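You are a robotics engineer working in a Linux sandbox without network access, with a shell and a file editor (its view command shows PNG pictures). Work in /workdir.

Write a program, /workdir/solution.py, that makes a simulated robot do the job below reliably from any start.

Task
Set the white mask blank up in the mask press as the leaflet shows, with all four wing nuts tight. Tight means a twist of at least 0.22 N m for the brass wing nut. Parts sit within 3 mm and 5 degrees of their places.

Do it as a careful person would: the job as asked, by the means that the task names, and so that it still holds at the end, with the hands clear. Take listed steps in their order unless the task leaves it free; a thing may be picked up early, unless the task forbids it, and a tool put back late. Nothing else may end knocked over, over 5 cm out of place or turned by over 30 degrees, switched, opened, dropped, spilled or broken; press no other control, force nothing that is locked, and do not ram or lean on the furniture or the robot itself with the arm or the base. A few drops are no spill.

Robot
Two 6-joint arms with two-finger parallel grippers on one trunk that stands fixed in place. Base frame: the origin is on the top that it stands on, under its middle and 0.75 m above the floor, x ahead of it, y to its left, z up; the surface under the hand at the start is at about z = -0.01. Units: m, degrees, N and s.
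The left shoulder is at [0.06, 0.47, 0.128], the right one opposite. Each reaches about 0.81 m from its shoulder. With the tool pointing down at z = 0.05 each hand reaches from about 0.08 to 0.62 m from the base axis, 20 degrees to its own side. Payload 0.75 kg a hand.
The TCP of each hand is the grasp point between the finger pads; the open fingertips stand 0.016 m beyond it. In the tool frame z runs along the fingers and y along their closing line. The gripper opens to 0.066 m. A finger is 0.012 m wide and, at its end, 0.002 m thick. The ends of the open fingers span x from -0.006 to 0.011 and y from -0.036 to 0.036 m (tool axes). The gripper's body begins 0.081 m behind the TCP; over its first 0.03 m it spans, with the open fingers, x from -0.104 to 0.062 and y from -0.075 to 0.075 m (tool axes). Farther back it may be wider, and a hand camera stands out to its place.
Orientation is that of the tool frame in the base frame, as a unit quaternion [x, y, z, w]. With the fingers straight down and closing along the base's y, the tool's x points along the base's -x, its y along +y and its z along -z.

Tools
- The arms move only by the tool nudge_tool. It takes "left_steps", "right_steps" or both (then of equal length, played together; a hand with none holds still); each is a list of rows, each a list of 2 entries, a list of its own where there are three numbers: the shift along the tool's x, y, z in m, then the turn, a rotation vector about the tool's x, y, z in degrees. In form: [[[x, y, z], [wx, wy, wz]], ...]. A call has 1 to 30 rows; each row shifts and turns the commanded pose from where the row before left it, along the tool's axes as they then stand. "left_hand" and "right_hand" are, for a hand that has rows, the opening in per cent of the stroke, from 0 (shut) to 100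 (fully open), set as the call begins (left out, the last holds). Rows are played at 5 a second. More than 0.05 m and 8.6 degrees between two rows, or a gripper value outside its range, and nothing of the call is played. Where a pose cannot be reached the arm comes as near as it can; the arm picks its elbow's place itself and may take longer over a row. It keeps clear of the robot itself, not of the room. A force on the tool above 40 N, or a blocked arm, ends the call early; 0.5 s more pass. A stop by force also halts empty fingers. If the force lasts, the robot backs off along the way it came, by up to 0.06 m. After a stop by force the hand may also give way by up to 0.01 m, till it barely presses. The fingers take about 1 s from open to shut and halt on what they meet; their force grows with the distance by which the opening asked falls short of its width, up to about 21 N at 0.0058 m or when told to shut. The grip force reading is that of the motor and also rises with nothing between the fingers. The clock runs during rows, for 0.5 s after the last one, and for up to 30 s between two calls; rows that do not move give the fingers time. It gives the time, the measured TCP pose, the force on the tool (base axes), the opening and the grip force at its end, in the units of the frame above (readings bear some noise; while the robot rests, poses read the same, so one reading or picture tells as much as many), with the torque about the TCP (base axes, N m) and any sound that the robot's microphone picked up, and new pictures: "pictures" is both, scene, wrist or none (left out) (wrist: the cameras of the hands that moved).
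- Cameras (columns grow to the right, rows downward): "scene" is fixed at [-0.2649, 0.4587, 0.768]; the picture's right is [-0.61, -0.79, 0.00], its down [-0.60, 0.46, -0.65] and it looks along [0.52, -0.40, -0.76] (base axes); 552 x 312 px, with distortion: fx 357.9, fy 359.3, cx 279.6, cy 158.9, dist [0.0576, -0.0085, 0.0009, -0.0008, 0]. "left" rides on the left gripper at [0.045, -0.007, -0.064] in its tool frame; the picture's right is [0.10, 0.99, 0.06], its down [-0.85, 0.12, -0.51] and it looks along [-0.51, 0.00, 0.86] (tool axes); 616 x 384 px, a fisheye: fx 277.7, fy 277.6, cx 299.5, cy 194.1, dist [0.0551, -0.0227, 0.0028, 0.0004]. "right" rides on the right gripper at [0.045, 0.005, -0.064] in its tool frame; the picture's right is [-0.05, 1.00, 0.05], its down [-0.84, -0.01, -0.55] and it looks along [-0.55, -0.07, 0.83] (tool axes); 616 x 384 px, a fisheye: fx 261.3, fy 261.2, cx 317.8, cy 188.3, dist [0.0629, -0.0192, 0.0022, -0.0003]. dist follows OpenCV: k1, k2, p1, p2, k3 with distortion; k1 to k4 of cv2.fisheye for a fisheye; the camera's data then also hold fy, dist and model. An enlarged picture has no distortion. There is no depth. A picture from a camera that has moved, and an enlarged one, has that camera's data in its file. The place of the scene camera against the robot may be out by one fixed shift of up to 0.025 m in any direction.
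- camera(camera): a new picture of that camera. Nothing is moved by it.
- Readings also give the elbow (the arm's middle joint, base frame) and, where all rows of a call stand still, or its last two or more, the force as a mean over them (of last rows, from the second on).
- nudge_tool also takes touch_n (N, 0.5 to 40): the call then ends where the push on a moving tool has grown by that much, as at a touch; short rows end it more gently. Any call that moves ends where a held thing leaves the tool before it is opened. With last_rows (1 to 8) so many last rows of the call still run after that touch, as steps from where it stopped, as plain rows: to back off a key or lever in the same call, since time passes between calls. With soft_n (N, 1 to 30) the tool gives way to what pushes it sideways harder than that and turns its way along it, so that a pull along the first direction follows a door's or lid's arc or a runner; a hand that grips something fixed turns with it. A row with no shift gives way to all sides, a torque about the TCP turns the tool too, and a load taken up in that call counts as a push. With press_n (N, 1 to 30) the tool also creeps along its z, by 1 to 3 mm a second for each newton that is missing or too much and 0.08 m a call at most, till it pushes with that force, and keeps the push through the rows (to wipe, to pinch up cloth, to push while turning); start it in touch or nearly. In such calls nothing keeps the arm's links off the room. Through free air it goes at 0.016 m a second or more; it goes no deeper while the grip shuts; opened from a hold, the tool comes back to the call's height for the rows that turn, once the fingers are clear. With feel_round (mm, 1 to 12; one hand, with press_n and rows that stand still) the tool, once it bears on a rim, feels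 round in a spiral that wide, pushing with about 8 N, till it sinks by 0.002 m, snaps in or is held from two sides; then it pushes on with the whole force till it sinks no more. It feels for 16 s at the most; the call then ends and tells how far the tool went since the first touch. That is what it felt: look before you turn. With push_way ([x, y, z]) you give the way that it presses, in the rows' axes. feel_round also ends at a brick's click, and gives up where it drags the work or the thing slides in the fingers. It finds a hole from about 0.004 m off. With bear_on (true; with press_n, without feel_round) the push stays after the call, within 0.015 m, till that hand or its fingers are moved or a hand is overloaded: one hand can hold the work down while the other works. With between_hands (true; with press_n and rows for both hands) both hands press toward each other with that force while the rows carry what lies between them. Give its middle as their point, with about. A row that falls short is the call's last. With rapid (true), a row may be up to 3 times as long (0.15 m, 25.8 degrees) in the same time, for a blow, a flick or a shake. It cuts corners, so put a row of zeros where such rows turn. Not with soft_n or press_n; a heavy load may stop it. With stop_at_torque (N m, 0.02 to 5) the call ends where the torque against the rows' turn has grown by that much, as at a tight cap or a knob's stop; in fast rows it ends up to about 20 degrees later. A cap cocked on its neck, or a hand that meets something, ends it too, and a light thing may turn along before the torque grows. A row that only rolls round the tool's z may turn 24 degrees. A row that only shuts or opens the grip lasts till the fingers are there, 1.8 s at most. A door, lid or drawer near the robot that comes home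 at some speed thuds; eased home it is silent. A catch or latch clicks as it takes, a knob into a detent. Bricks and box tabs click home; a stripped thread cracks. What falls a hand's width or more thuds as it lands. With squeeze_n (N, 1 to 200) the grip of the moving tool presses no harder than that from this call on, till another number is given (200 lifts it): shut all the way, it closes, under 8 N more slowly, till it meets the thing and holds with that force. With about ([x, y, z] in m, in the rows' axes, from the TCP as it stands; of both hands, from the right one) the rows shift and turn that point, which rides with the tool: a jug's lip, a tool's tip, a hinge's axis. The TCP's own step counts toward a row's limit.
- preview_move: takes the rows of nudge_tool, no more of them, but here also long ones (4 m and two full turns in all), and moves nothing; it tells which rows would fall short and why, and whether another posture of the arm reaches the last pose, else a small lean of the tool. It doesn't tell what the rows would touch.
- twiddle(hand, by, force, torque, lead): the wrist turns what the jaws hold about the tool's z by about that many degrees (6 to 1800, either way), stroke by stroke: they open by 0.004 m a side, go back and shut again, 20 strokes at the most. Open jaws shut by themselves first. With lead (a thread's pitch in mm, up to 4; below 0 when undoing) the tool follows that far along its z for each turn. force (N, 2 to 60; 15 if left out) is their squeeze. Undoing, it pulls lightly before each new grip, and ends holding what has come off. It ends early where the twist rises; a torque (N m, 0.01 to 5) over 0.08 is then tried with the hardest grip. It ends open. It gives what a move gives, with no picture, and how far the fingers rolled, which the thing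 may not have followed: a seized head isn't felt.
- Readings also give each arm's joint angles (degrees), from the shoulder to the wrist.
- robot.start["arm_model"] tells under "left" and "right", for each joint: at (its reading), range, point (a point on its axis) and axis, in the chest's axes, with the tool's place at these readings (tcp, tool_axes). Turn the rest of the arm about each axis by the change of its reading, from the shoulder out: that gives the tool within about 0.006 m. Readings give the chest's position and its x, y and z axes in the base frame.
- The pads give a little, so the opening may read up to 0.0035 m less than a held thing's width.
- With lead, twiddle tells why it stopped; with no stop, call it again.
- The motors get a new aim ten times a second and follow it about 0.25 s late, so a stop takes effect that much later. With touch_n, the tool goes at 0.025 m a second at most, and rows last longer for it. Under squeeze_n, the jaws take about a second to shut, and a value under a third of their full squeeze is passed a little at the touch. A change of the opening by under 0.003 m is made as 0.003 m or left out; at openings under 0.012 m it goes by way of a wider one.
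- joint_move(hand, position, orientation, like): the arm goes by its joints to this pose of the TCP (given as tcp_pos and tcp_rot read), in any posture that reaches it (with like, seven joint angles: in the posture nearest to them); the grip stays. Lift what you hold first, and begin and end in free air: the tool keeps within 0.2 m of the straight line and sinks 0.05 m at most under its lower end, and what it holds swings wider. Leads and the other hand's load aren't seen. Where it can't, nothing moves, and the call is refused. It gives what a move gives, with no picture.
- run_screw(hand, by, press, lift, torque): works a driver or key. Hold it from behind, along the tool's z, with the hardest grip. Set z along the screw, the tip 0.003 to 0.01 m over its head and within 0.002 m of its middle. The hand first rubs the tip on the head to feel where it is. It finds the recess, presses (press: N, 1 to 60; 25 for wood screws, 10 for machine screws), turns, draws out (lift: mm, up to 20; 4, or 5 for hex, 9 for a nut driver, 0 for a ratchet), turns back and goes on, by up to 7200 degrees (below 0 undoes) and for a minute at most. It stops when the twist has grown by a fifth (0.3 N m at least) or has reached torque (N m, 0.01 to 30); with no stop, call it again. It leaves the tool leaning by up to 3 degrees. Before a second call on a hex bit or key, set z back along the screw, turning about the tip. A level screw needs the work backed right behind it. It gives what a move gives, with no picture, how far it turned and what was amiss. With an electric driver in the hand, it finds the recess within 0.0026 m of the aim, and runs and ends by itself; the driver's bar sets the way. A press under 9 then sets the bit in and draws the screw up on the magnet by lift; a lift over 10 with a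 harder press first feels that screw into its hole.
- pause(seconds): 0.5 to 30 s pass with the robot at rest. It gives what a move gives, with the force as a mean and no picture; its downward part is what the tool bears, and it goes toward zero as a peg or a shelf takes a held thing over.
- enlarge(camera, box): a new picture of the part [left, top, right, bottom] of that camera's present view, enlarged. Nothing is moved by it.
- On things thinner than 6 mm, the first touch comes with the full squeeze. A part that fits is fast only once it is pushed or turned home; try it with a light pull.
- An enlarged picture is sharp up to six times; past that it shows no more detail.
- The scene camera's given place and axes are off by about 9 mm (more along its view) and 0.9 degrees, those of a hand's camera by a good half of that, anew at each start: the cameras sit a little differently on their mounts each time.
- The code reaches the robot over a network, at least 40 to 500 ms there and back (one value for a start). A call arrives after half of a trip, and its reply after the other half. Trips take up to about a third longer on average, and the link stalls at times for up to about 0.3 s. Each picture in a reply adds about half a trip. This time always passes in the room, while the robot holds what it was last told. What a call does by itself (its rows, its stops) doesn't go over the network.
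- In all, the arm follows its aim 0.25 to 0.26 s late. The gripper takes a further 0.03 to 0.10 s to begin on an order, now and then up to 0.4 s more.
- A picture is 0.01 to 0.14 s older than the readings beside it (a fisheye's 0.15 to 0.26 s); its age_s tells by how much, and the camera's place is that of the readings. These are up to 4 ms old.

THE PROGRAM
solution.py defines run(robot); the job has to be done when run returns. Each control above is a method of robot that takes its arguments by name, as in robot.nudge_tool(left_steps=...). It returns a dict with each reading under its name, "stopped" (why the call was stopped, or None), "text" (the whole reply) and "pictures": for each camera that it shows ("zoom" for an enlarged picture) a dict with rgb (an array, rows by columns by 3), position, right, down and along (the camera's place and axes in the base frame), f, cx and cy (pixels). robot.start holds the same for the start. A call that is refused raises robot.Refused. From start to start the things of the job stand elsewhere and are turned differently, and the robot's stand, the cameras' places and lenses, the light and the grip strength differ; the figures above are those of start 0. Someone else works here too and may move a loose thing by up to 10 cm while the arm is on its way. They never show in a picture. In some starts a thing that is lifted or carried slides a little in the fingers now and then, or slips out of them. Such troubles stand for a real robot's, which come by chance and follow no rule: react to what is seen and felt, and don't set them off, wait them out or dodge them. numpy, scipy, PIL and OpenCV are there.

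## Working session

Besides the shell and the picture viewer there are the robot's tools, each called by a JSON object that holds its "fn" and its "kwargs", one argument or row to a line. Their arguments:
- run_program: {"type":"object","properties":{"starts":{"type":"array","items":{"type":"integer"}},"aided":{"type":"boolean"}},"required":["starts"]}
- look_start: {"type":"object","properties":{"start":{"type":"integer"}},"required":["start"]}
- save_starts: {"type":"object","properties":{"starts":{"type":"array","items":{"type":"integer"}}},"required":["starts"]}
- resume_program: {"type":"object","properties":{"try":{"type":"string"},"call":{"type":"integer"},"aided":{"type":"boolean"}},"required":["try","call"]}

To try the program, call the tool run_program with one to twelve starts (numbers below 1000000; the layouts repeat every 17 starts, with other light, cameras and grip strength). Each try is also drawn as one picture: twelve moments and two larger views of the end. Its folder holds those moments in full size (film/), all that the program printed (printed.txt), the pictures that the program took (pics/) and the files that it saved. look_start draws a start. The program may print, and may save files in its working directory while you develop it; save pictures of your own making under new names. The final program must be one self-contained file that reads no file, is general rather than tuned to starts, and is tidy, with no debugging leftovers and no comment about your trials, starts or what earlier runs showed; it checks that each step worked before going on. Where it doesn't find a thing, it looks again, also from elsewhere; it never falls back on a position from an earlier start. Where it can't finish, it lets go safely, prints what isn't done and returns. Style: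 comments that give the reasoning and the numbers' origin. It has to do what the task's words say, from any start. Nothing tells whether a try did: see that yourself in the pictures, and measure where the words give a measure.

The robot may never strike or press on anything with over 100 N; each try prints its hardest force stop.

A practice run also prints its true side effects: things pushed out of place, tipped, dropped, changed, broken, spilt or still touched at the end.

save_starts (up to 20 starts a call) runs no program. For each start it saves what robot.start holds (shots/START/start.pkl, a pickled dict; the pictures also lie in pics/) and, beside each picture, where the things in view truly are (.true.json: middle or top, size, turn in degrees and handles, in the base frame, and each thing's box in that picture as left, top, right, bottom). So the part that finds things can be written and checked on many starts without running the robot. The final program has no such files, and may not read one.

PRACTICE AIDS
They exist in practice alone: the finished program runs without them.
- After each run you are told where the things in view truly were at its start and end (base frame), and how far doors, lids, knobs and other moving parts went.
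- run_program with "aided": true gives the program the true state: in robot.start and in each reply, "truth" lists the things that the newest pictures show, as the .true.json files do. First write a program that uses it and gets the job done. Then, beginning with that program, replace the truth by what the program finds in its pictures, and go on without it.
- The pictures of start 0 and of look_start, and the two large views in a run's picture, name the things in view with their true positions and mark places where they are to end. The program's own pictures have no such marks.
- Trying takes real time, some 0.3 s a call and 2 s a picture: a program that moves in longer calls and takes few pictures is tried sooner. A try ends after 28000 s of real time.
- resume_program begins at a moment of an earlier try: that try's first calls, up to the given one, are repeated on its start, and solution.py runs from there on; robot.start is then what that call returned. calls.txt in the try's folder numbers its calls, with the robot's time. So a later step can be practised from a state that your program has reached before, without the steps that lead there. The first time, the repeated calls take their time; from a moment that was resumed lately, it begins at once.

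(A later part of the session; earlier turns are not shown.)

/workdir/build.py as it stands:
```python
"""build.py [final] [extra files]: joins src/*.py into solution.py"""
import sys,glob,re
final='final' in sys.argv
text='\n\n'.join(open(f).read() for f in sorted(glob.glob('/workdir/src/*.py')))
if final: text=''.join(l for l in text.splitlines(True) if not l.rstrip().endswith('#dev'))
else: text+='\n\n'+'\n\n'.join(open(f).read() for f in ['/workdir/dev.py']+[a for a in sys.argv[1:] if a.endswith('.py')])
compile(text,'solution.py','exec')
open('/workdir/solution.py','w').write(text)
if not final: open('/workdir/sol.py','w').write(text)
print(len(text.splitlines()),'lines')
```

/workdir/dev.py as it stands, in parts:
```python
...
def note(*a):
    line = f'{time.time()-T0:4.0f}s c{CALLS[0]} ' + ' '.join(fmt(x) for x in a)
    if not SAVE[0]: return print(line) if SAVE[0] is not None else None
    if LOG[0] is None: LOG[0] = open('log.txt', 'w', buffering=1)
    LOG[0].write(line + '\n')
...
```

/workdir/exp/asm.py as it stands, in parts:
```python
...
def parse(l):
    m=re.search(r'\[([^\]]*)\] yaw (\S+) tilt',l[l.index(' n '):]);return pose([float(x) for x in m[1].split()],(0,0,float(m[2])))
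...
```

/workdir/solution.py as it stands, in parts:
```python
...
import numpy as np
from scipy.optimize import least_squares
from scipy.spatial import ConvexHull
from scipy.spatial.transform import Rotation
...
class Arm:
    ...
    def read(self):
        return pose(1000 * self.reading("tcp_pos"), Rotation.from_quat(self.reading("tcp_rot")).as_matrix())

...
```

{"fn": "resume_program", "kwargs": {
  "try": "046_start112",
  "call": 280
}}

```text
start 112: the program ran to its end; ended at 451 s after 1 calls; force stops 0; side effects: mp blank is still touched; picture: runs/050_start112/film.png
truly, at the start (base frame, m): mask press middle [0.285, -0.023, 0.06], turned -83.0 degrees; red eye block middle [0.247, 0.186, 0.03], turned 145.0 degrees; red eye block middle [0.118, 0.242, 0.005], turned 107.0 degrees; white mask blank middle [0.406, 0.278, 0.023], turned 6.0 degrees; wooden top mould middle [0.389, -0.269, 0.04], turned 101.0 degrees; blue clamp bar middle [0.292, -0.314, 0.011], turned -174.0 degrees; blue clamp bar middle [0.214, -0.303, 0.011], turned -1.0 degrees; black collar middle [0.196, 0.191, 0.01], turned -118.0 degrees; black collar middle [0.318, 0.355, 0.01], turned 88.0 degrees; black collar middle [0.227, 0.326, 0.01], turned -69.0 degrees; black collar middle [0.264, 0.379, 0.001], turned -13.0 degrees; brass wing nut middle [0.164, 0.371, 0.006], turned 17.0 degrees; brass wing nut middle [0.22, 0.275, 0.015], turned -164.0 degrees; brass wing nut middle [0.285, 0.222, 0.015], turned -153.0 degrees; brass wing nut middle [0.291, -0.18, 0.015], turned 114.0 degrees; press project board middle [0.307, -0.027, 0.001], turned -84.0 degrees
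truly, at the end (base frame, m): mask press middle [0.285, -0.024, 0.06], turned -83.0 degrees; red eye block middle [0.276, 0.013, 0.049], turned 86.0 degrees; red eye block middle [0.286, -0.06, 0.049], turned -73.0 degrees; white mask blank middle [0.28, -0.01, 0.191], turned -82.0 degrees; wooden top mould middle [0.389, -0.269, 0.04], turned 101.0 degrees; blue clamp bar middle [0.292, -0.314, 0.011], turned -174.0 degrees; blue clamp bar middle [0.214, -0.303, 0.011], turned -1.0 degrees; black collar middle [0.196, 0.191, 0.01], turned -118.0 degrees; black collar middle [0.227, 0.326, 0.01], turned -69.0 degrees; brass wing nut middle [0.164, 0.371, 0.006], turned 17.0 degrees; brass wing nut middle [0.22, 0.275, 0.015], turned -164.0 degrees; brass wing nut middle [0.285, 0.222, 0.015], turned -153.0 degrees; brass wing nut middle [0.291, -0.18, 0.015], turned 114.0 degrees; press project board middle [0.307, -0.027, 0.001], turned -84.0 degrees; press leaflet middle [0.58, -0.008, 0.129], turned -81.0 degrees; purple ribbon reel middle [0.211, -0.783, 0.004], turned -84.0 degrees
0.0504 None
```

```bash
cd /workdir && python3 build.py && ./py -c "import solution" && df -h /workdir | tail -1
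```

```text
2183 lines
/dev/vda        252G   15G   67G  19% /
```

{"fn": "run_program", "kwargs": {
  "starts": [204,205,206,207,209,210,211,213,214,215,216,218]
}}

```text
start 204: the program ran to its end; ended at 2577 s after 1885 calls; force stops 0; side effects: none; picture: runs/051_start204/film.png
truly, at the start (base frame, m): mask press middle [0.257, 0.002, 0.054], turned 178.0 degrees; red eye block middle [0.222, 0.169, 0.024], turned 154.0 degrees; red eye block middle [0.201, 0.378, 0.016], turned 141.0 degrees; white mask blank middle [0.358, 0.313, 0.017], turned -105.0 degrees; wooden top mould middle [0.388, -0.271, 0.034], turned 96.0 degrees; blue clamp bar middle [0.307, -0.32, 0.004], turned -168.0 degrees; blue clamp bar middle [0.244, -0.371, 0.004], turned 4.0 degrees; black collar middle [0.198, 0.207, 0.003], turned -37.0 degrees; black collar middle [0.138, 0.21, -0.005], turned -84.0 degrees; black collar middle [0.125, 0.338, -0.001], turned 96.0 degrees; black collar middle [0.159, 0.318, 0.003], turned -149.0 degrees; brass wing nut middle [0.173, 0.125, 0.009], turned 59.0 degrees; brass wing nut middle [0.245, 0.243, 0.009], turned 140.0 degrees; brass wing nut middle [0.23, 0.348, 0.009], turned -26.0 degrees; brass wing nut middle [0.181, -0.207, 0.0], turned -62.0 degrees; press leaflet middle [0.557, 0.065, 0.123], turned -87.0 degrees
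truly, at the end (base frame, m): mask press middle [0.257, 0.003, 0.054], turned 177.0 degrees; red eye block middle [0.22, 0.009, 0.043], turned 8.0 degrees; red eye block middle [0.294, 0.006, 0.043], turned -12.0 degrees; white mask blank middle [0.256, -0.001, 0.045], turned 177.0 degrees; wooden top mould middle [0.257, 0.004, 0.06], turned 178.0 degrees; blue clamp bar middle [0.182, 0.007, 0.08], turned 178.0 degrees; blue clamp bar middle [0.333, -0.001, 0.08], turned -3.0 degrees; black collar middle [0.185, 0.075, 0.091], turned -160.0 degrees; black collar middle [0.178, -0.061, 0.091], turned -115.0 degrees; black collar middle [0.329, -0.068, 0.09], turned 49.0 degrees; black collar middle [0.335, 0.069, 0.09], turned 89.0 degrees; brass wing nut middle [0.178, -0.061, 0.105], turned 41.0 degrees; brass wing nut middle [0.184, 0.075, 0.105], turned 39.0 degrees; brass wing nut middle [0.335, 0.068, 0.105], turned -174.0 degrees; brass wing nut middle [0.329, -0.068, 0.105], turned -166.0 degrees; purple ribbon reel middle [0.203, -0.779, -0.002], turned -84.0 degrees
The mask is in the press and all four wing nuts are tight.

start 205: the program ran to its end; ended at 2159 s after 1786 calls; force stops 0; side effects: none; picture: runs/051_start205/film.png
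truly, at the start (base frame, m): mask press middle [0.265, -0.074, 0.066], turned -88.0 degrees; red eye block middle [0.24, 0.339, 0.026], turned -96.0 degrees; red eye block middle [0.144, -0.061, 0.026], turned 112.0 degrees; white mask blank middle [0.426, 0.286, 0.022], turned -83.0 degrees; wooden top mould middle [0.355, -0.319, 0.044], turned 92.0 degrees; blue clamp bar middle [0.266, -0.363, 0.014], turned -172.0 degrees; blue clamp bar middle [0.213, -0.356, 0.014], turned 179.0 degrees; black collar middle [0.261, 0.073, 0.013], turned -4.0 degrees; black collar middle [0.258, 0.177, 0.013], turned -100.0 degrees; black collar middle [0.193, 0.119, 0.013], turned 65.0 degrees; black collar middle [0.259, 0.27, 0.013], turned -52.0 degrees; brass wing nut middle [0.075, 0.017, 0.01], turned 87.0 degrees; brass wing nut middle [0.134, 0.333, 0.01], turned 128.0 degrees; brass wing nut middle [0.185, 0.235, 0.018], turned 23.0 degrees; brass wing nut middle [0.147, -0.153, 0.01], turned 90.0 degrees; press project board middle [0.288, -0.074, 0.003], turned -88.0 degrees
truly, at the end (base frame, m): mask press middle [0.265, -0.073, 0.066], turned -89.0 degrees; red eye block middle [0.26, -0.034, 0.055], turned 80.0 degrees; red eye block middle [0.262, -0.112, 0.055], turned 102.0 degrees; white mask blank middle [0.269, -0.073, 0.057], turned -89.0 degrees; wooden top mould middle [0.265, -0.073, 0.073], turned -89.0 degrees; blue clamp bar middle [0.266, -0.153, 0.094], turned 92.0 degrees; blue clamp bar middle [0.263, 0.006, 0.093], turned -89.0 degrees; black collar middle [0.334, 0.008, 0.104], turned 22.0 degrees; black collar middle [0.191, 0.006, 0.104], turned 162.0 degrees; black collar middle [0.338, -0.151, 0.105], turned 55.0 degrees; brass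 wing nut middle [0.339, -0.151, 0.12], turned -4.0 degrees; brass wing nut middle [0.335, 0.008, 0.12], turned 134.0 degrees; brass wing nut middle [0.191, 0.005, 0.12], turned 169.0 degrees; brass wing nut middle [0.195, -0.155, 0.12], turned -159.0 degrees; purple ribbon reel middle [0.132, -0.819, 0.007], turned -88.0 degrees
The mask is in the press and all four wing nuts are tight.

start 206: the program ran to its end; ended at 2219 s after 1887 calls; force stops 0; side effects: none; picture: runs/051_start206/film.png
truly, at the start (base frame, m): mask press middle [0.314, 0.038, 0.055], turned -83.0 degrees; red eye block middle [0.205, 0.182, 0.027], turned -17.0 degrees; red eye block middle [0.263, 0.335, 0.027], turned 122.0 degrees; white mask blank middle [0.371, 0.305, 0.023], turned 130.0 degrees; wooden top mould middle [0.378, -0.187, 0.036], turned 105.0 degrees; blue clamp bar middle [0.3, -0.239, 0.007], turned -174.0 degrees; blue clamp bar middle [0.205, -0.239, 0.006], turned -50.0 degrees; black collar middle [0.278, 0.241, 0.006], turned 134.0 degrees; black collar middle [0.316, 0.461, -0.003], turned -36.0 degrees; black collar middle [0.174, 0.119, -0.003], turned -133.0 degrees; black collar middle [0.232, 0.402, 0.006], turned -138.0 degrees; brass wing nut middle [0.17, 0.235, 0.003], turned -68.0 degrees; brass wing nut middle [0.282, 0.409, 0.011], turned 107.0 degrees; brass wing nut middle [0.176, 0.362, 0.011], turned -158.0 degrees; brass wing nut middle [0.497, -0.236, -0.001], turned -73.0 degrees; press leaflet middle [0.586, 0.171, 0.125], turned -84.0 degrees
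truly, at the end (base frame, m): mask press middle [0.312, 0.036, 0.055], turned -83.0 degrees; red eye block middle [0.304, 0.071, 0.045], turned -93.0 degrees; red eye block middle [0.312, -0.001, 0.045], turned 107.0 degrees; white mask blank middle [0.316, 0.037, 0.047], turned -83.0 degrees; wooden top mould middle [0.311, 0.036, 0.062], turned -83.0 degrees; blue clamp bar middle [0.32, -0.038, 0.082], turned -83.0 degrees; blue clamp bar middle [0.304, 0.11, 0.081], turned 97.0 degrees; black collar middle [0.237, 0.102, 0.092], turned -114.0 degrees; black collar middle [0.37, 0.118, 0.092], turned 150.0 degrees; black collar middle [0.387, -0.03, 0.092], turned 161.0 degrees; black collar middle [0.254, -0.045, 0.092], turned 29.0 degrees; brass wing nut middle [0.254, -0.046, 0.107], turned 27.0 degrees; brass wing nut middle [0.237, 0.102, 0.106], turned -66.0 degrees; brass wing nut middle [0.37, 0.118, 0.106], turned 85.0 degrees; brass wing nut middle [0.387, -0.03, 0.106], turned -167.0 degrees; purple ribbon reel middle [0.192, -0.701, 0.001], turned -86.0 degrees
The mask is in the press and all four wing nuts are tight.

start 207: the program ran to its end; ended at 2359 s after 1724 calls; force stops 0; side effects: none; picture: runs/051_start207/film.png
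truly, at the start (base frame, m): mask press middle [0.23, -0.018, 0.054], turned -18.0 degrees; red eye block middle [0.307, 0.165, 0.026], turned -142.0 degrees; red eye block middle [0.196, 0.306, 0.017], turned 73.0 degrees; white mask blank middle [0.405, 0.192, 0.022], turned 86.0 degrees; wooden top mould middle [0.33, -0.323, 0.031], turned -99.0 degrees; blue clamp bar middle [0.247, -0.287, 0.006], turned 179.0 degrees; blue clamp bar middle [0.196, -0.245, 0.006], turned 177.0 degrees; black collar middle [0.234, 0.158, 0.005], turned 161.0 degrees; black collar middle [0.18, 0.176, -0.004], turned 85.0 degrees; black collar middle [0.241, 0.252, 0.005], turned -23.0 degrees; black collar middle [0.261, 0.414, -0.004], turned -67.0 degrees; brass wing nut middle [0.41, 0.327, 0.01], turned 162.0 degrees; brass wing nut middle [0.33, 0.216, 0.01], turned 79.0 degrees; brass wing nut middle [0.286, 0.332, 0.01], turned -17.0 degrees; press project board middle [0.311, -0.022, -0.004], turned -97.0 degrees; press leaflet middle [0.564, -0.049, 0.124], turned -99.0 degrees
truly, at the end (base frame, m): mask press middle [0.231, -0.017, 0.054], turned -20.0 degrees; red eye block middle [0.196, -0.008, 0.043], turned -30.0 degrees; red eye block middle [0.264, -0.033, 0.044], turned -8.0 degrees; white mask blank middle [0.233, -0.013, 0.045], turned -20.0 degrees; wooden top mould middle [0.231, -0.017, 0.06], turned -20.0 degrees; blue clamp bar middle [0.302, -0.043, 0.081], turned 160.0 degrees; blue clamp bar middle [0.161, 0.009, 0.079], turned 160.0 degrees; black collar middle [0.183, 0.072, 0.089], turned 62.0 degrees; black collar middle [0.278, -0.106, 0.091], turned -133.0 degrees; black collar middle [0.325, 0.02, 0.091], turned 120.0 degrees;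 black collar middle [0.137, -0.054, 0.089], turned 0.0 degrees; brass wing nut middle [0.324, 0.021, 0.106], turned 119.0 degrees; brass wing nut middle [0.183, 0.073, 0.104], turned -131.0 degrees; brass wing nut middle [0.278, -0.106, 0.106], turned -37.0 degrees; brass wing nut middle [0.137, -0.054, 0.103], turned -125.0 degrees; purple ribbon reel middle [0.042, -0.723, -0.001], turned -96.0 degrees
The mask is in the press and all four wing nuts are tight.

start 209: the program ran to its end; ended at 2871 s after 1812 calls; force stops 0; side effects: none; picture: runs/051_start209/film.png
truly, at the start (base frame, m): mask press middle [0.297, 0.021, 0.063], turned -94.0 degrees; red eye block middle [0.335, 0.307, 0.032], turned -104.0 degrees; red eye block middle [0.241, 0.419, 0.023], turned 122.0 degrees; white mask blank middle [0.463, 0.298, 0.024], turned 172.0 degrees; wooden top mould middle [0.347, -0.269, 0.042], turned -85.0 degrees; blue clamp bar middle [0.241, -0.276, 0.012], turned 175.0 degrees; blue clamp bar middle [0.179, -0.297, 0.012], turned 157.0 degrees; black collar middle [0.161, -0.132, 0.002], turned -158.0 degrees; black collar middle [0.287, 0.2, 0.011], turned -65.0 degrees; black collar middle [0.261, 0.264, 0.011], turned 65.0 degrees; black collar middle [0.447, 0.39, 0.002], turned 108.0 degrees; brass wing nut middle [0.299, 0.242, 0.016], turned 83.0 degrees; brass wing nut middle [0.298, 0.329, 0.016], turned -76.0 degrees; brass wing nut middle [0.315, 0.364, 0.016], turned -167.0 degrees; brass wing nut middle [0.206, -0.18, 0.016], turned -8.0 degrees; press project board middle [0.316, -0.001, 0.001], turned -94.0 degrees
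truly, at the end (base frame, m): mask press middle [0.297, 0.021, 0.063], turned -94.0 degrees; red eye block middle [0.296, 0.06, 0.052], turned -105.0 degrees; red eye block middle [0.291, -0.017, 0.052], turned 97.0 degrees; white mask blank middle [0.301, 0.021, 0.054], turned -94.0 degrees; wooden top mould middle [0.298, 0.021, 0.07], turned -94.0 degrees; blue clamp bar middle [0.293, -0.057, 0.091], turned -94.0 degrees; blue clamp bar middle [0.302, 0.101, 0.091], turned 86.0 degrees; black collar middle [0.363, -0.062, 0.101], turned -60.0 degrees; black collar middle [0.374, 0.096, 0.101], turned -163.0 degrees; black collar middle [0.221, -0.052, 0.101], turned -106.0 degrees; black collar middle [0.232, 0.105, 0.101], turned 91.0 degrees; brass wing nut middle [0.231, 0.105, 0.117], turned -7.0 degrees; brass wing nut middle [0.363, -0.062, 0.117], turned -156.0 degrees; brass wing nut middle [0.374, 0.095, 0.117], turned -5.0 degrees; brass wing nut middle [0.221, -0.053, 0.117], turned -147.0 degrees; purple ribbon reel middle [0.08, -0.726, 0.005], turned 86.0 degrees
The mask is in the press and all four wing nuts are tight.

start 210: the program ran to its end; ended at 2437 s after 3223 calls; force stops 0; side effects: none; picture: runs/051_start210/film.png
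truly, at the start (base frame, m): mask press middle [0.292, -0.064, 0.066], turned -93.0 degrees; red eye block middle [0.237, 0.118, 0.035], turned 135.0 degrees; red eye block middle [0.134, -0.039, 0.009], turned -103.0 degrees; white mask blank middle [0.354, 0.194, 0.031], turned 88.0 degrees; wooden top mould middle [0.366, -0.307, 0.045], turned 99.0 degrees; blue clamp bar middle [0.256, -0.349, 0.014], turned -178.0 degrees; blue clamp bar middle [0.213, -0.336, 0.014], turned -178.0 degrees; black collar middle [0.17, -0.154, 0.009], turned 75.0 degrees; black collar middle [0.154, 0.318, 0.005], turned 127.0 degrees; black collar middle [0.213, 0.345, 0.005], turned -145.0 degrees; black collar middle [0.231, 0.285, 0.013], turned 34.0 degrees; brass wing nut middle [0.439, 0.192, 0.01], turned -83.0 degrees; brass wing nut middle [0.239, 0.192, 0.019], turned 166.0 degrees; brass wing nut middle [0.363, 0.335, 0.01], turned 143.0 degrees; brass wing nut middle [0.158, -0.236, 0.007], turned -88.0 degrees; press project board middle [0.301, -0.062, 0.004], turned -88.0 degrees
truly, at the end (base frame, m): mask press middle [0.292, -0.064, 0.066], turned -93.0 degrees; red eye block middle [0.291, -0.026, 0.055], turned -104.0 degrees; red eye block middle [0.286, -0.103, 0.055], turned 98.0 degrees; white mask blank middle [0.296, -0.064, 0.057], turned -93.0 degrees; wooden top mould middle [0.293, -0.064, 0.073], turned -93.0 degrees; blue clamp bar middle [0.287, -0.144, 0.093], turned 87.0 degrees; blue clamp bar middle [0.297, 0.014, 0.093], turned -93.0 degrees; black collar middle [0.358, -0.147, 0.104], turned -130.0 degrees; black collar middle [0.368, 0.011, 0.104], turned -27.0 degrees; black collar middle [0.225, 0.019, 0.104], turned 124.0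 degrees; brass wing nut middle [0.368, 0.011, 0.12], turned -74.0 degrees; brass wing nut middle [0.225, 0.019, 0.12], turned 116.0 degrees; brass wing nut middle [0.216, -0.139, 0.12], turned 60.0 degrees; brass wing nut middle [0.359, -0.147, 0.12], turned 40.0 degrees; purple ribbon reel middle [0.16, -0.807, 0.008], turned -87.0 degrees
The mask is in the press and all four wing nuts are tight.

start 211: the program ran to its end; ended at 2163 s after 1676 calls; force stops 0; side effects: none; picture: runs/051_start211/film.png
truly, at the start (base frame, m): mask press middle [0.295, 0.022, 0.054], turned -94.0 degrees; red eye block middle [0.183, 0.184, 0.016], turned -79.0 degrees; red eye block middle [0.287, 0.244, 0.025], turned -170.0 degrees; white mask blank middle [0.376, 0.336, 0.017], turned 84.0 degrees; wooden top mould middle [0.398, -0.32, 0.03], turned 31.0 degrees; blue clamp bar middle [0.262, -0.255, 0.006], turned 175.0 degrees; blue clamp bar middle [0.219, -0.205, 0.006], turned -10.0 degrees; black collar middle [0.278, 0.184, 0.005], turned 54.0 degrees; black collar middle [0.19, 0.297, -0.004], turned -68.0 degrees; black collar middle [0.455, 0.326, 0.005], turned 83.0 degrees; black collar middle [0.2, 0.43, -0.004], turned -165.0 degrees; brass wing nut middle [0.28, 0.433, 0.001], turned -5.0 degrees; brass wing nut middle [0.294, 0.337, 0.01], turned 157.0 degrees; brass wing nut middle [0.29, 0.377, 0.01], turned 7.0 degrees; brass wing nut middle [0.171, -0.132, 0.005], turned -18.0 degrees; press project board middle [0.317, 0.02, -0.004], turned -94.0 degrees
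truly, at the end (base frame, m): mask press middle [0.294, 0.022, 0.054], turned -94.0 degrees; red eye block middle [0.288, -0.013, 0.043], turned -83.0 degrees; red eye block middle [0.293, 0.059, 0.043], turned 75.0 degrees; wooden top mould middle [0.294, 0.022, 0.06], turned -94.0 degrees; blue clamp bar middle [0.299, 0.096, 0.079], turned 86.0 degrees; blue clamp bar middle [0.289, -0.052, 0.079], turned 86.0 degrees; black collar middle [0.365, 0.091, 0.089], turned -150.0 degrees; black collar middle [0.355, -0.055, 0.09], turned -10.0 degrees; brass wing nut middle [0.222, -0.047, 0.104], turned -165.0 degrees; brass wing nut middle [0.366, 0.091, 0.104], turned 156.0 degrees; brass wing nut middle [0.233, 0.101, 0.104], turned 152.0 degrees; brass wing nut middle [0.355, -0.056, 0.104], turned -171.0 degrees; purple ribbon reel middle [0.087, -0.706, -0.001], turned 86.0 degrees; blue gem packet middle [-0.007, -0.695, -0.001], turned -88.0 degrees
The mask is in the press and all four wing nuts are tight.

start 213: the program ran to its end; ended at 2187 s after 1869 calls; force stops 0; side effects: none; picture: runs/051_start213/film.png
truly, at the start (base frame, m): mask press middle [0.253, 0.0, 0.062], turned -84.0 degrees; red eye block middle [0.245, 0.197, 0.033], turned -100.0 degrees; red eye block middle [0.257, 0.411, 0.024], turned 161.0 degrees; white mask blank middle [0.326, 0.23, 0.03], turned 93.0 degrees; wooden top mould middle [0.306, -0.254, 0.042], turned -84.0 degrees; blue clamp bar middle [0.216, -0.28, 0.013], turned -162.0 degrees; blue clamp bar middle [0.127, -0.29, 0.011], turned -159.0 degrees; black collar middle [0.126, 0.273, 0.004], turned 96.0 degrees; black collar middle [0.198, 0.285, 0.013], turned -54.0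 degrees; black collar middle [0.121, 0.352, 0.004], turned 131.0 degrees; black collar middle [0.358, 0.405, 0.004], turned 126.0 degrees; brass wing nut middle [0.231, 0.256, 0.018], turned -168.0 degrees; brass wing nut middle [0.248, 0.322, 0.018], turned 86.0 degrees; brass wing nut middle [0.192, 0.404, 0.009], turned -102.0 degrees; brass wing nut middle [0.126, -0.15, 0.009], turned 160.0 degrees; press project board middle [0.268, -0.003, 0.003], turned -90.0 degrees
truly, at the end (base frame, m): mask press middle [0.253, 0.001, 0.062], turned -84.0 degrees; red eye block middle [0.245, 0.037, 0.052], turned -94.0 degrees; red eye block middle [0.252, -0.036, 0.052], turned 107.0 degrees; white mask blank middle [0.256, 0.002, 0.054], turned -84.0 degrees; wooden top mould middle [0.253, 0.002, 0.069], turned -84.0 degrees; blue clamp bar middle [0.26, -0.073, 0.089], turned -85.0 degrees; blue clamp bar middle [0.246, 0.076, 0.088], turned -84.0 degrees; black collar middle [0.193, -0.079, 0.099], turned 11.0 degrees; black collar middle [0.312, 0.083, 0.099], turned 72.0 degrees; black collar middle [0.328, -0.066, 0.099], turned -90.0 degrees; black collar middle [0.177, 0.07, 0.099], turned 153.0 degrees; brass wing nut middle [0.178, 0.069, 0.113], turned 42.0 degrees; brass wing nut middle [0.313, 0.083, 0.113], turned -106.0 degrees; brass wing nut middle [0.327, -0.067, 0.114], turned 166.0 degrees; brass wing nut middle [0.193, -0.08, 0.114], turned 147.0 degrees; purple ribbon reel middle [0.093, -0.744, 0.007], turned -90.0 degrees
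The mask is in the press and all four wing nuts are tight.

start 214: the program ran to its end; ended at 2596 s after 1914 calls; force stops 0; side effects: none; picture: runs/051_start214/film.png
truly, at the start (base frame, m): mask press middle [0.285, -0.023, 0.06], turned -83.0 degrees; red eye block middle [0.247, 0.186, 0.03], turned 145.0 degrees; red eye block middle [0.118, 0.242, 0.005], turned 107.0 degrees; white mask blank middle [0.406, 0.278, 0.023], turned 6.0 degrees; wooden top mould middle [0.389, -0.269, 0.04], turned 101.0 degrees; blue clamp bar middle [0.292, -0.314, 0.011], turned -174.0 degrees; blue clamp bar middle [0.214, -0.303, 0.011], turned -1.0 degrees; black collar middle [0.196, 0.191, 0.01], turned -118.0 degrees; black collar middle [0.318, 0.355, 0.01], turned 88.0 degrees; black collar middle [0.227, 0.326, 0.01], turned -69.0 degrees; black collar middle [0.264, 0.379, 0.001], turned -13.0 degrees; brass wing nut middle [0.164, 0.371, 0.006], turned 17.0 degrees; brass wing nut middle [0.22, 0.275, 0.015], turned -164.0 degrees; brass wing nut middle [0.285, 0.222, 0.015], turned -153.0 degrees; brass wing nut middle [0.291, -0.18, 0.015], turned 114.0 degrees; press project board middle [0.307, -0.027, 0.001], turned -84.0 degrees
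truly, at the end (base frame, m): mask press middle [0.285, -0.023, 0.06], turned -83.0 degrees; red eye block middle [0.276, 0.013, 0.049], turned 87.0 degrees; red eye block middle [0.285, -0.06, 0.049], turned -71.0 degrees; white mask blank middle [0.288, -0.023, 0.051], turned -83.0 degrees; wooden top mould middle [0.284, -0.023, 0.066], turned -83.0 degrees; blue clamp bar middle [0.274, 0.052, 0.086], turned -83.0 degrees; blue clamp bar middle [0.295, -0.097, 0.086], turned -83.0 degrees; black collar middle [0.207, 0.043, 0.096], turned -16.0 degrees; black collar middle [0.342, 0.061, 0.096], turned -99.0 degrees; black collar middle [0.227, -0.107, 0.096], turned 108.0 degrees; black collar middle [0.362, -0.09, 0.096], turned 23.0 degrees; brass wing nut middle [0.362, -0.09, 0.111], turned 171.0 degrees; brass wing nut middle [0.342, 0.06, 0.111], turned 130.0 degrees; brass wing nut middle [0.207, 0.043, 0.111], turned 106.0 degrees; brass wing nut middle [0.227, -0.107, 0.111], turned 160.0 degrees; purple ribbon reel middle [0.211, -0.783, 0.004], turned -84.0 degrees
The mask is in the press and all four wing nuts are tight.

start 215: the program ran to its end; ended at 2487 s after 2026 calls; force stops 0; side effects: none; picture: runs/051_start215/film.png
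truly, at the start (base frame, m): mask press middle [0.314, -0.073, 0.058], turned -86.0 degrees; red eye block middle [0.303, 0.132, 0.029], turned 155.0 degrees; red eye block middle [0.159, 0.339, 0.004], turned -122.0 degrees; white mask blank middle [0.387, 0.169, 0.026], turned 83.0 degrees; wooden top mould middle [0.505, -0.415, 0.034], turned -179.0 degrees; blue clamp bar middle [0.291, -0.377, 0.009], turned 18.0 degrees; blue clamp bar middle [0.235, -0.419, 0.009], turned -169.0 degrees; black collar middle [0.186, -0.007, 0.0], turned 140.0 degrees; black collar middle [0.183, 0.05, 0.0], turned 85.0 degrees; black collar middle [0.351, 0.299, 0.008], turned 16.0 degrees; black collar middle [0.208, 0.21, 0.008], turned 12.0 degrees; brass wing nut middle [0.203, 0.141, 0.014], turned 102.0 degrees; brass wing nut middle [0.306, 0.285, 0.014], turned 98.0 degrees; brass wing nut middle [0.182, 0.259, 0.005], turned -73.0 degrees; brass wing nut middle [0.228, -0.232, 0.014], turned -158.0 degrees; press project board middle [0.335, -0.072, 0.0], turned -86.0 degrees
truly, at the end (base frame, m): mask press middle [0.313, -0.073, 0.058], turned -87.0 degrees; red eye block middle [0.308, -0.037, 0.048], turned -97.0 degrees; red eye block middle [0.312, -0.11, 0.048], turned -75.0 degrees; white mask blank middle [0.317, -0.073, 0.05], turned -87.0 degrees; wooden top mould middle [0.314, -0.073, 0.065], turned -87.0 degrees; blue clamp bar middle [0.318, -0.147, 0.084], turned -86.0 degrees; blue clamp bar middle [0.31, 0.002, 0.084], turned -87.0 degrees; black collar middle [0.251, -0.151, 0.094], turned -88.0 degrees; black collar middle [0.242, -0.003, 0.094], turned 55.0 degrees; black collar middle [0.384, -0.144, 0.094], turned -123.0 degrees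; black collar middle [0.376, 0.005, 0.094], turned 134.0 degrees; brass wing nut middle [0.242, -0.003, 0.109], turned 101.0 degrees; brass wing nut middle [0.376, 0.005, 0.109], turned 81.0 degrees; brass wing nut middle [0.385, -0.144, 0.109], turned 54.0 degrees; brass wing nut middle [0.25, -0.152, 0.109], turned -117.0 degrees; purple ribbon reel middle [0.2, -0.825, 0.003], turned -87.0 degrees
The mask is in the press and all four wing nuts are tight.

start 216: the program ran to its end; ended at 2494 s after 1802 calls; force stops 0; side effects: none; picture: runs/051_start216/film.png
truly, at the start (base frame, m): mask press middle [0.308, -0.017, 0.061], turned -97.0 degrees; red eye block middle [0.238, 0.179, 0.03], turned 57.0 degrees; red eye block middle [0.304, 0.157, 0.03], turned -20.0 degrees; white mask blank middle [0.479, 0.316, 0.022], turned -171.0 degrees; wooden top mould middle [0.362, -0.325, 0.036], turned -102.0 degrees; blue clamp bar middle [0.266, -0.265, 0.009], turned -174.0 degrees; blue clamp bar middle [0.197, -0.274, 0.009], turned 177.0 degrees; black collar middle [0.479, 0.221, 0.0], turned 172.0 degrees; black collar middle [0.209, 0.398, 0.0], turned 58.0 degrees; black collar middle [0.323, 0.372, 0.008], turned 175.0 degrees; black collar middle [0.277, 0.251, 0.008], turned -174.0 degrees; brass wing nut middle [0.287, 0.361, 0.014], turned -49.0 degrees; brass wing nut middle [0.345, 0.24, 0.014], turned 22.0 degrees; brass wing nut middle [0.199, 0.278, 0.005], turned -95.0 degrees; brass wing nut middle [0.26, -0.157, 0.014], turned 30.0 degrees; press project board middle [0.326, -0.004, -0.001], turned -93.0 degrees
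truly, at the end (base frame, m): mask press middle [0.305, -0.014, 0.061], turned -98.0 degrees; red eye block middle [0.306, 0.025, 0.05], turned 72.0 degrees; wooden top mould middle [0.304, -0.014, 0.068], turned -98.0 degrees; blue clamp bar middle [0.317, 0.065, 0.088], turned 82.0 degrees; blue clamp bar middle [0.295, -0.092, 0.088], turned -98.0 degrees; black collar middle [0.365, -0.101, 0.099], turned 88.0 degrees; black collar middle [0.386, 0.056, 0.099], turned 0.0 degrees; black collar middle [0.246, 0.074, 0.099], turned 51.0 degrees; brass wing nut middle [0.386, 0.055, 0.115], turned 108.0 degrees; brass wing nut middle [0.245, 0.074, 0.115], turned -78.0 degrees; brass wing nut middle [0.224, -0.083, 0.115], turned 151.0 degrees; brass wing nut middle [0.365, -0.102, 0.115], turned -33.0 degrees; purple ribbon reel middle [0.103, -0.732, 0.003], turned -93.0 degrees
The mask is in the press and all four wing nuts are tight.

start 218: the program ran to its end; ended at 3112 s after 2058 calls; force stops 0; side effects: none; picture: runs/051_start218/film.png
truly, at the start (base frame, m): mask press middle [0.252, -0.049, 0.057], turned -86.0 degrees; red eye block middle [0.275, 0.095, 0.029], turned -177.0 degrees; red eye block middle [0.146, 0.167, 0.004], turned 61.0 degrees; white mask blank middle [0.38, 0.176, 0.026], turned 99.0 degrees; wooden top mould middle [0.392, -0.301, 0.038], turned 97.0 degrees; blue clamp bar middle [0.313, -0.337, 0.01], turned 180.0 degrees; blue clamp bar middle [0.19, -0.337, 0.008], turned 70.0 degrees; black collar middle [0.187, 0.215, 0.009], turned -160.0 degrees; black collar middle [0.266, 0.25, 0.009], turned 76.0 degrees; black collar middle [0.323, 0.357, 0.001], turned -123.0 degrees;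 black collar middle [0.223, 0.082, 0.009], turned -64.0 degrees; brass wing nut middle [0.266, 0.185, 0.014], turned 40.0 degrees; brass wing nut middle [0.203, 0.261, 0.014], turned 15.0 degrees; brass wing nut middle [0.181, 0.338, 0.006], turned 3.0 degrees; brass wing nut middle [0.276, -0.217, 0.014], turned 36.0 degrees; press project board middle [0.321, -0.056, 0.0], turned -85.0 degrees
truly, at the end (base frame, m): mask press middle [0.248, -0.052, 0.057], turned -91.0 degrees; red eye block middle [0.245, -0.016, 0.047], turned -101.0 degrees; red eye block middle [0.243, -0.088, 0.047], turned 99.0 degrees; wooden top mould middle [0.247, -0.052, 0.064], turned -91.0 degrees; blue clamp bar middle [0.245, -0.126, 0.083], turned 88.0 degrees; blue clamp bar middle [0.249, 0.022, 0.083], turned -91.0 degrees; black collar middle [0.315, 0.02, 0.094], turned 109.0 degrees; black collar middle [0.184, 0.023, 0.092], turned 149.0 degrees; black collar middle [0.18, -0.124, 0.092], turned 90.0 degrees; black collar middle [0.312, -0.128, 0.094], turned -17.0 degrees; brass wing nut middle [0.183, 0.024, 0.107], turned -82.0 degrees; brass wing nut middle [0.316, 0.02, 0.109], turned -92.0 degrees; brass wing nut middle [0.312, -0.128, 0.108], turned -5.0 degrees; brass wing nut middle [0.179, -0.124, 0.106], turned -88.0 degrees; purple ribbon reel middle [0.203, -0.808, 0.003], turned -85.0 degrees; blue gem packet middle [0.108, -0.811, 0.005], turned -79.0 degrees
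The mask is in the press and all four wing nuts are tight.
```

```bash
cd /workdir && for r in runs/051_start*; do echo "${r: -3} seated $(grep -c SEATED $r/log.txt): $(grep -E 'TROUBLE|SOUND' $r/log.txt | sed -E 's/^ *[0-9]+s //; s/TROUBLE //' | cut -c1-70 | tr '\n' ';')"; done
```

```text
204 seated 14: 
205 seated 14: 
206 seated 14: 
207 seated 14: 
209 seated 14: c224 the top mould is no longer where it was;c831 not in 6.25;
210 seated 14: c1327 the eye block has slipped;c2077 not in 7.39;
211 seated 17: c566 the collar has slipped;
213 seated 14: c231 the top mould is no longer where it was;c586 the left arm was stopped;
214 seated 14: c367 the clamp bar is no longer where it was;
215 seated 14: 
216 seated 14: c574 the wing nut is no longer where it was;
218 seated 17: c354 the clamp bar is no longer where it was;c638 the collar has slipped;c1869 the left arm was stopped;
```

```bash
cd /workdir && grep -h -B3 "left arm was stopped" runs/051_start21[38]/log.txt | cut -c1-230; python3 build.py final && grep -c -E "note\(|show\(|#dev|checkpoint|open\(|imwrite" solution.py; awk 'length>120' solution.py | wc -l; ./py -c "import solution; print('ok')"; diff keep_final_v1.py solution.py | grep -c '^[<>]'; grep -n "as trouble" -A3 solution.py; ./py - <<'E'
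import ast,re
s=open('/workdir/solution.py').read(); t=ast.parse(s)
names=[n.name for n in ast.walk(t) if isinstance(n,(ast.FunctionDef,ast.ClassDef))]+[x.id for n in t.body if isinstance(n,ast.Assign) for tg in n.targets for x in ast.walk(tg) if isinstance(x,ast.Name)]+[(a.asname or a.name) for n in t.body if isinstance(n,(ast.Import,ast.ImportFrom)) for a in n.names]
print('unused:',[n for n in set(names) if len(re.findall(r'\b'+n+r'\b',s))<2])
E
```

```text
 555s c585 v111 near l score 0.96 n 52 [124.  350.8   0.1] yaw 1.4 tilt 1.2
 555s c585   examine [-0.09 -0.17 -0.28] 0.91 [124.  350.8   0.1] yaw 1.4 tilt 1.2
 556s c586 STOP None [left hand out of reach, approached as far as the arm can: row 2 (row 2: the arm would meet the robot's body; short by 0.005 m and 0.0 degrees)]
 556s c586 TROUBLE the left arm was stopped
--
2928s c1868 v309 nut l score 0.86 n 165 [313.7  29.   96.9] yaw -81.8 tilt 0.2
2928s c1868   nut at [ 0.26 -0.11 -6.26] off 0.25
2930s c1869 STOP None [left hand out of reach, approached as far as the arm can: row 10 (row 10: joint 6 at its end (1 is at the shoulder); short by 0.001 m and 4.0 degrees)]
2930s c1869 TROUBLE the left arm was stopped
2058 lines
0
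0
ok
48
1988:            except (Trouble, self.robot.Refused) as trouble:
1989-                if attempt == troubles:
1990-                    raise
1991-
--
2055:    except (Trouble, robot.Refused) as trouble:
2056-        print(f"Stopped: {trouble}.")
2057-    finally:
2058-        job.finish()
unused: ['least_squares', '__add__']
```

```bash
cd /workdir && grep -n "least_squares" src/*.py dev.py; grep -n -A2 "self.robot.Refused) as trouble" src/j_job.py; python3 - <<'E'
import re,glob
for f in glob.glob('src/*.py'):
    s=open(f).read(); o=s
    s=s.replace("from scipy.optimize import least_squares\n","")
    s=s.replace("except (Trouble, self.robot.Refused) as trouble:","except (Trouble, self.robot.Refused):")
    s=re.sub(r"note\('TROUBLE', (str\()?trouble\)?\)  #dev","note('TROUBLE', str(__import__('sys').exc_info()[1]))  #dev",s)
    if s!=o: open(f,'w').write(s); print('edited',f)
E
grep -n "'TROUBLE'" src/j_job.py; python3 build.py final && ./py -c "import solution; print('ok')" && grep -n least_squares solution.py; sed -n 1,34p solution.py; diff keep_final_v1.py solution.py | grep '^>' | cut -c1-125; cp solution.py keep_final_v2.py
```

```text
src/a_geometry.py:20:from scipy.optimize import least_squares
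263:            except (Trouble, self.robot.Refused) as trouble:
264-                note('TROUBLE', trouble)  #dev
265-                if attempt == troubles:
edited src/a_geometry.py
edited src/j_job.py
264:                note('TROUBLE', str(__import__('sys').exc_info()[1]))  #dev
2057 lines
ok
"""Sets the mask blank up in the mask press, in the leaflet's order: two eye
blocks, the mask, the top mould, two clamp bars, four collars, four wing nuts.

Everything is found in the pictures of the hand cameras, by fitting models of
the parts to their edges. The arms are first calibrated on the press, and the
table is surveyed. Each part is then measured again before it is taken, in the
fingers on its way into its seat, and once more after it is let go. A step that
fails its check is taken up again after a new look. Last, the nuts are run down
and pulled up crosswise till each of them takes the full twist.
"""
import contextlib
import copy
import itertools
import math
from collections import namedtuple
from functools import cached_property, lru_cache, partial

import cv2
import numpy as np
from scipy.spatial import ConvexHull
from scipy.spatial.transform import Rotation

cv2.setNumThreads(1)

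# ---------------------------------------------------------------------------
# Geometry. Lengths are in mm and angles in degrees; poses are 4 x 4 matrices.
# ---------------------------------------------------------------------------

UP = np.array([0.0, 0.0, 1.0])
norm = np.linalg.norm


def rot(vector):
    """The rotation matrix of a rotation vector."""
>     red, green and blue, though its lit faces may fall short by `sheen`; `rests`
>     are the ways it may lie, each with the angles to try; `twins` are the turns
>     that leave it the same. The jaws open `spare` mm wider than it is; it still
>     goes home if it is tipped by `give` degrees. One that `snags` has the
>     fingertips in holes, and may hang on them, cocked, when they open."""
>     def __init__(self, name, count, shape, colour, rests, twins, grips,
>                  squeeze=200, spare=12, give=0, sheen=0, snags=False):
>         self.squeeze, self.spare, self.give, self.sheen, self.snags = squeeze, spare, give, sheen, snags
>                 squeeze=8, spare=11, give=5, snags=True)
>     # A nut's hub has nearly a collar's edges and may be as dark, but is never as grey.
>     collar = Kind("collar", 4, sized(collar_shape()),
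>                   lambda r, g, b: -0.4 - np.maximum(r, b) - 2 * np.maximum(r - b - 0.3, 0),
>                   + grips((0, -2, COLLAR_HEIGHT / 2), COLLAR_HEIGHT, [0], cost=20, endwise=True), sheen=0.2)
>         coloured = inside & (kind.colour(*view.channels) > -kind.sheen)
>         return in_sight * min(1, 1.5 * coloured.sum() / max(1, inside.sum()))
>         """Opens the jaws and draws them up; gives the part as it was left, or None if it has come along."""
>         arm, held, kind = move.arm, move.arm.held, move.source.kind
>         thing = Thing(held.shape, arm.hand @ held.pose, kind)
>         arm.grip(STROKE if kind.snags else move.leave.opening)     # the mask's eyes widen outward
>         if kind.snags:                 # if it hangs on, shutting the jaws both tells so and takes it again
>             arm.grip(0, kind.squeeze)
>             if arm.opening > move.grip.width - 8:
>                 arm.held = held
>                 return None
>             arm.grip(STROKE)
>         scene, arm, kind, T = self.scene, move.arm, move.source.kind, move.target.pose
>         if not (thing := self.let_go(move, 75)):
>             raise Trouble(f"the {kind.name} hangs on the fingers")
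>             if self.measure(move) < seat.guided and self.let_go(move, 70):
>                 arm.grip(STROKE if arm.held.kind.snags else arm.opening + 12)
>             except (Trouble, self.robot.Refused):
```

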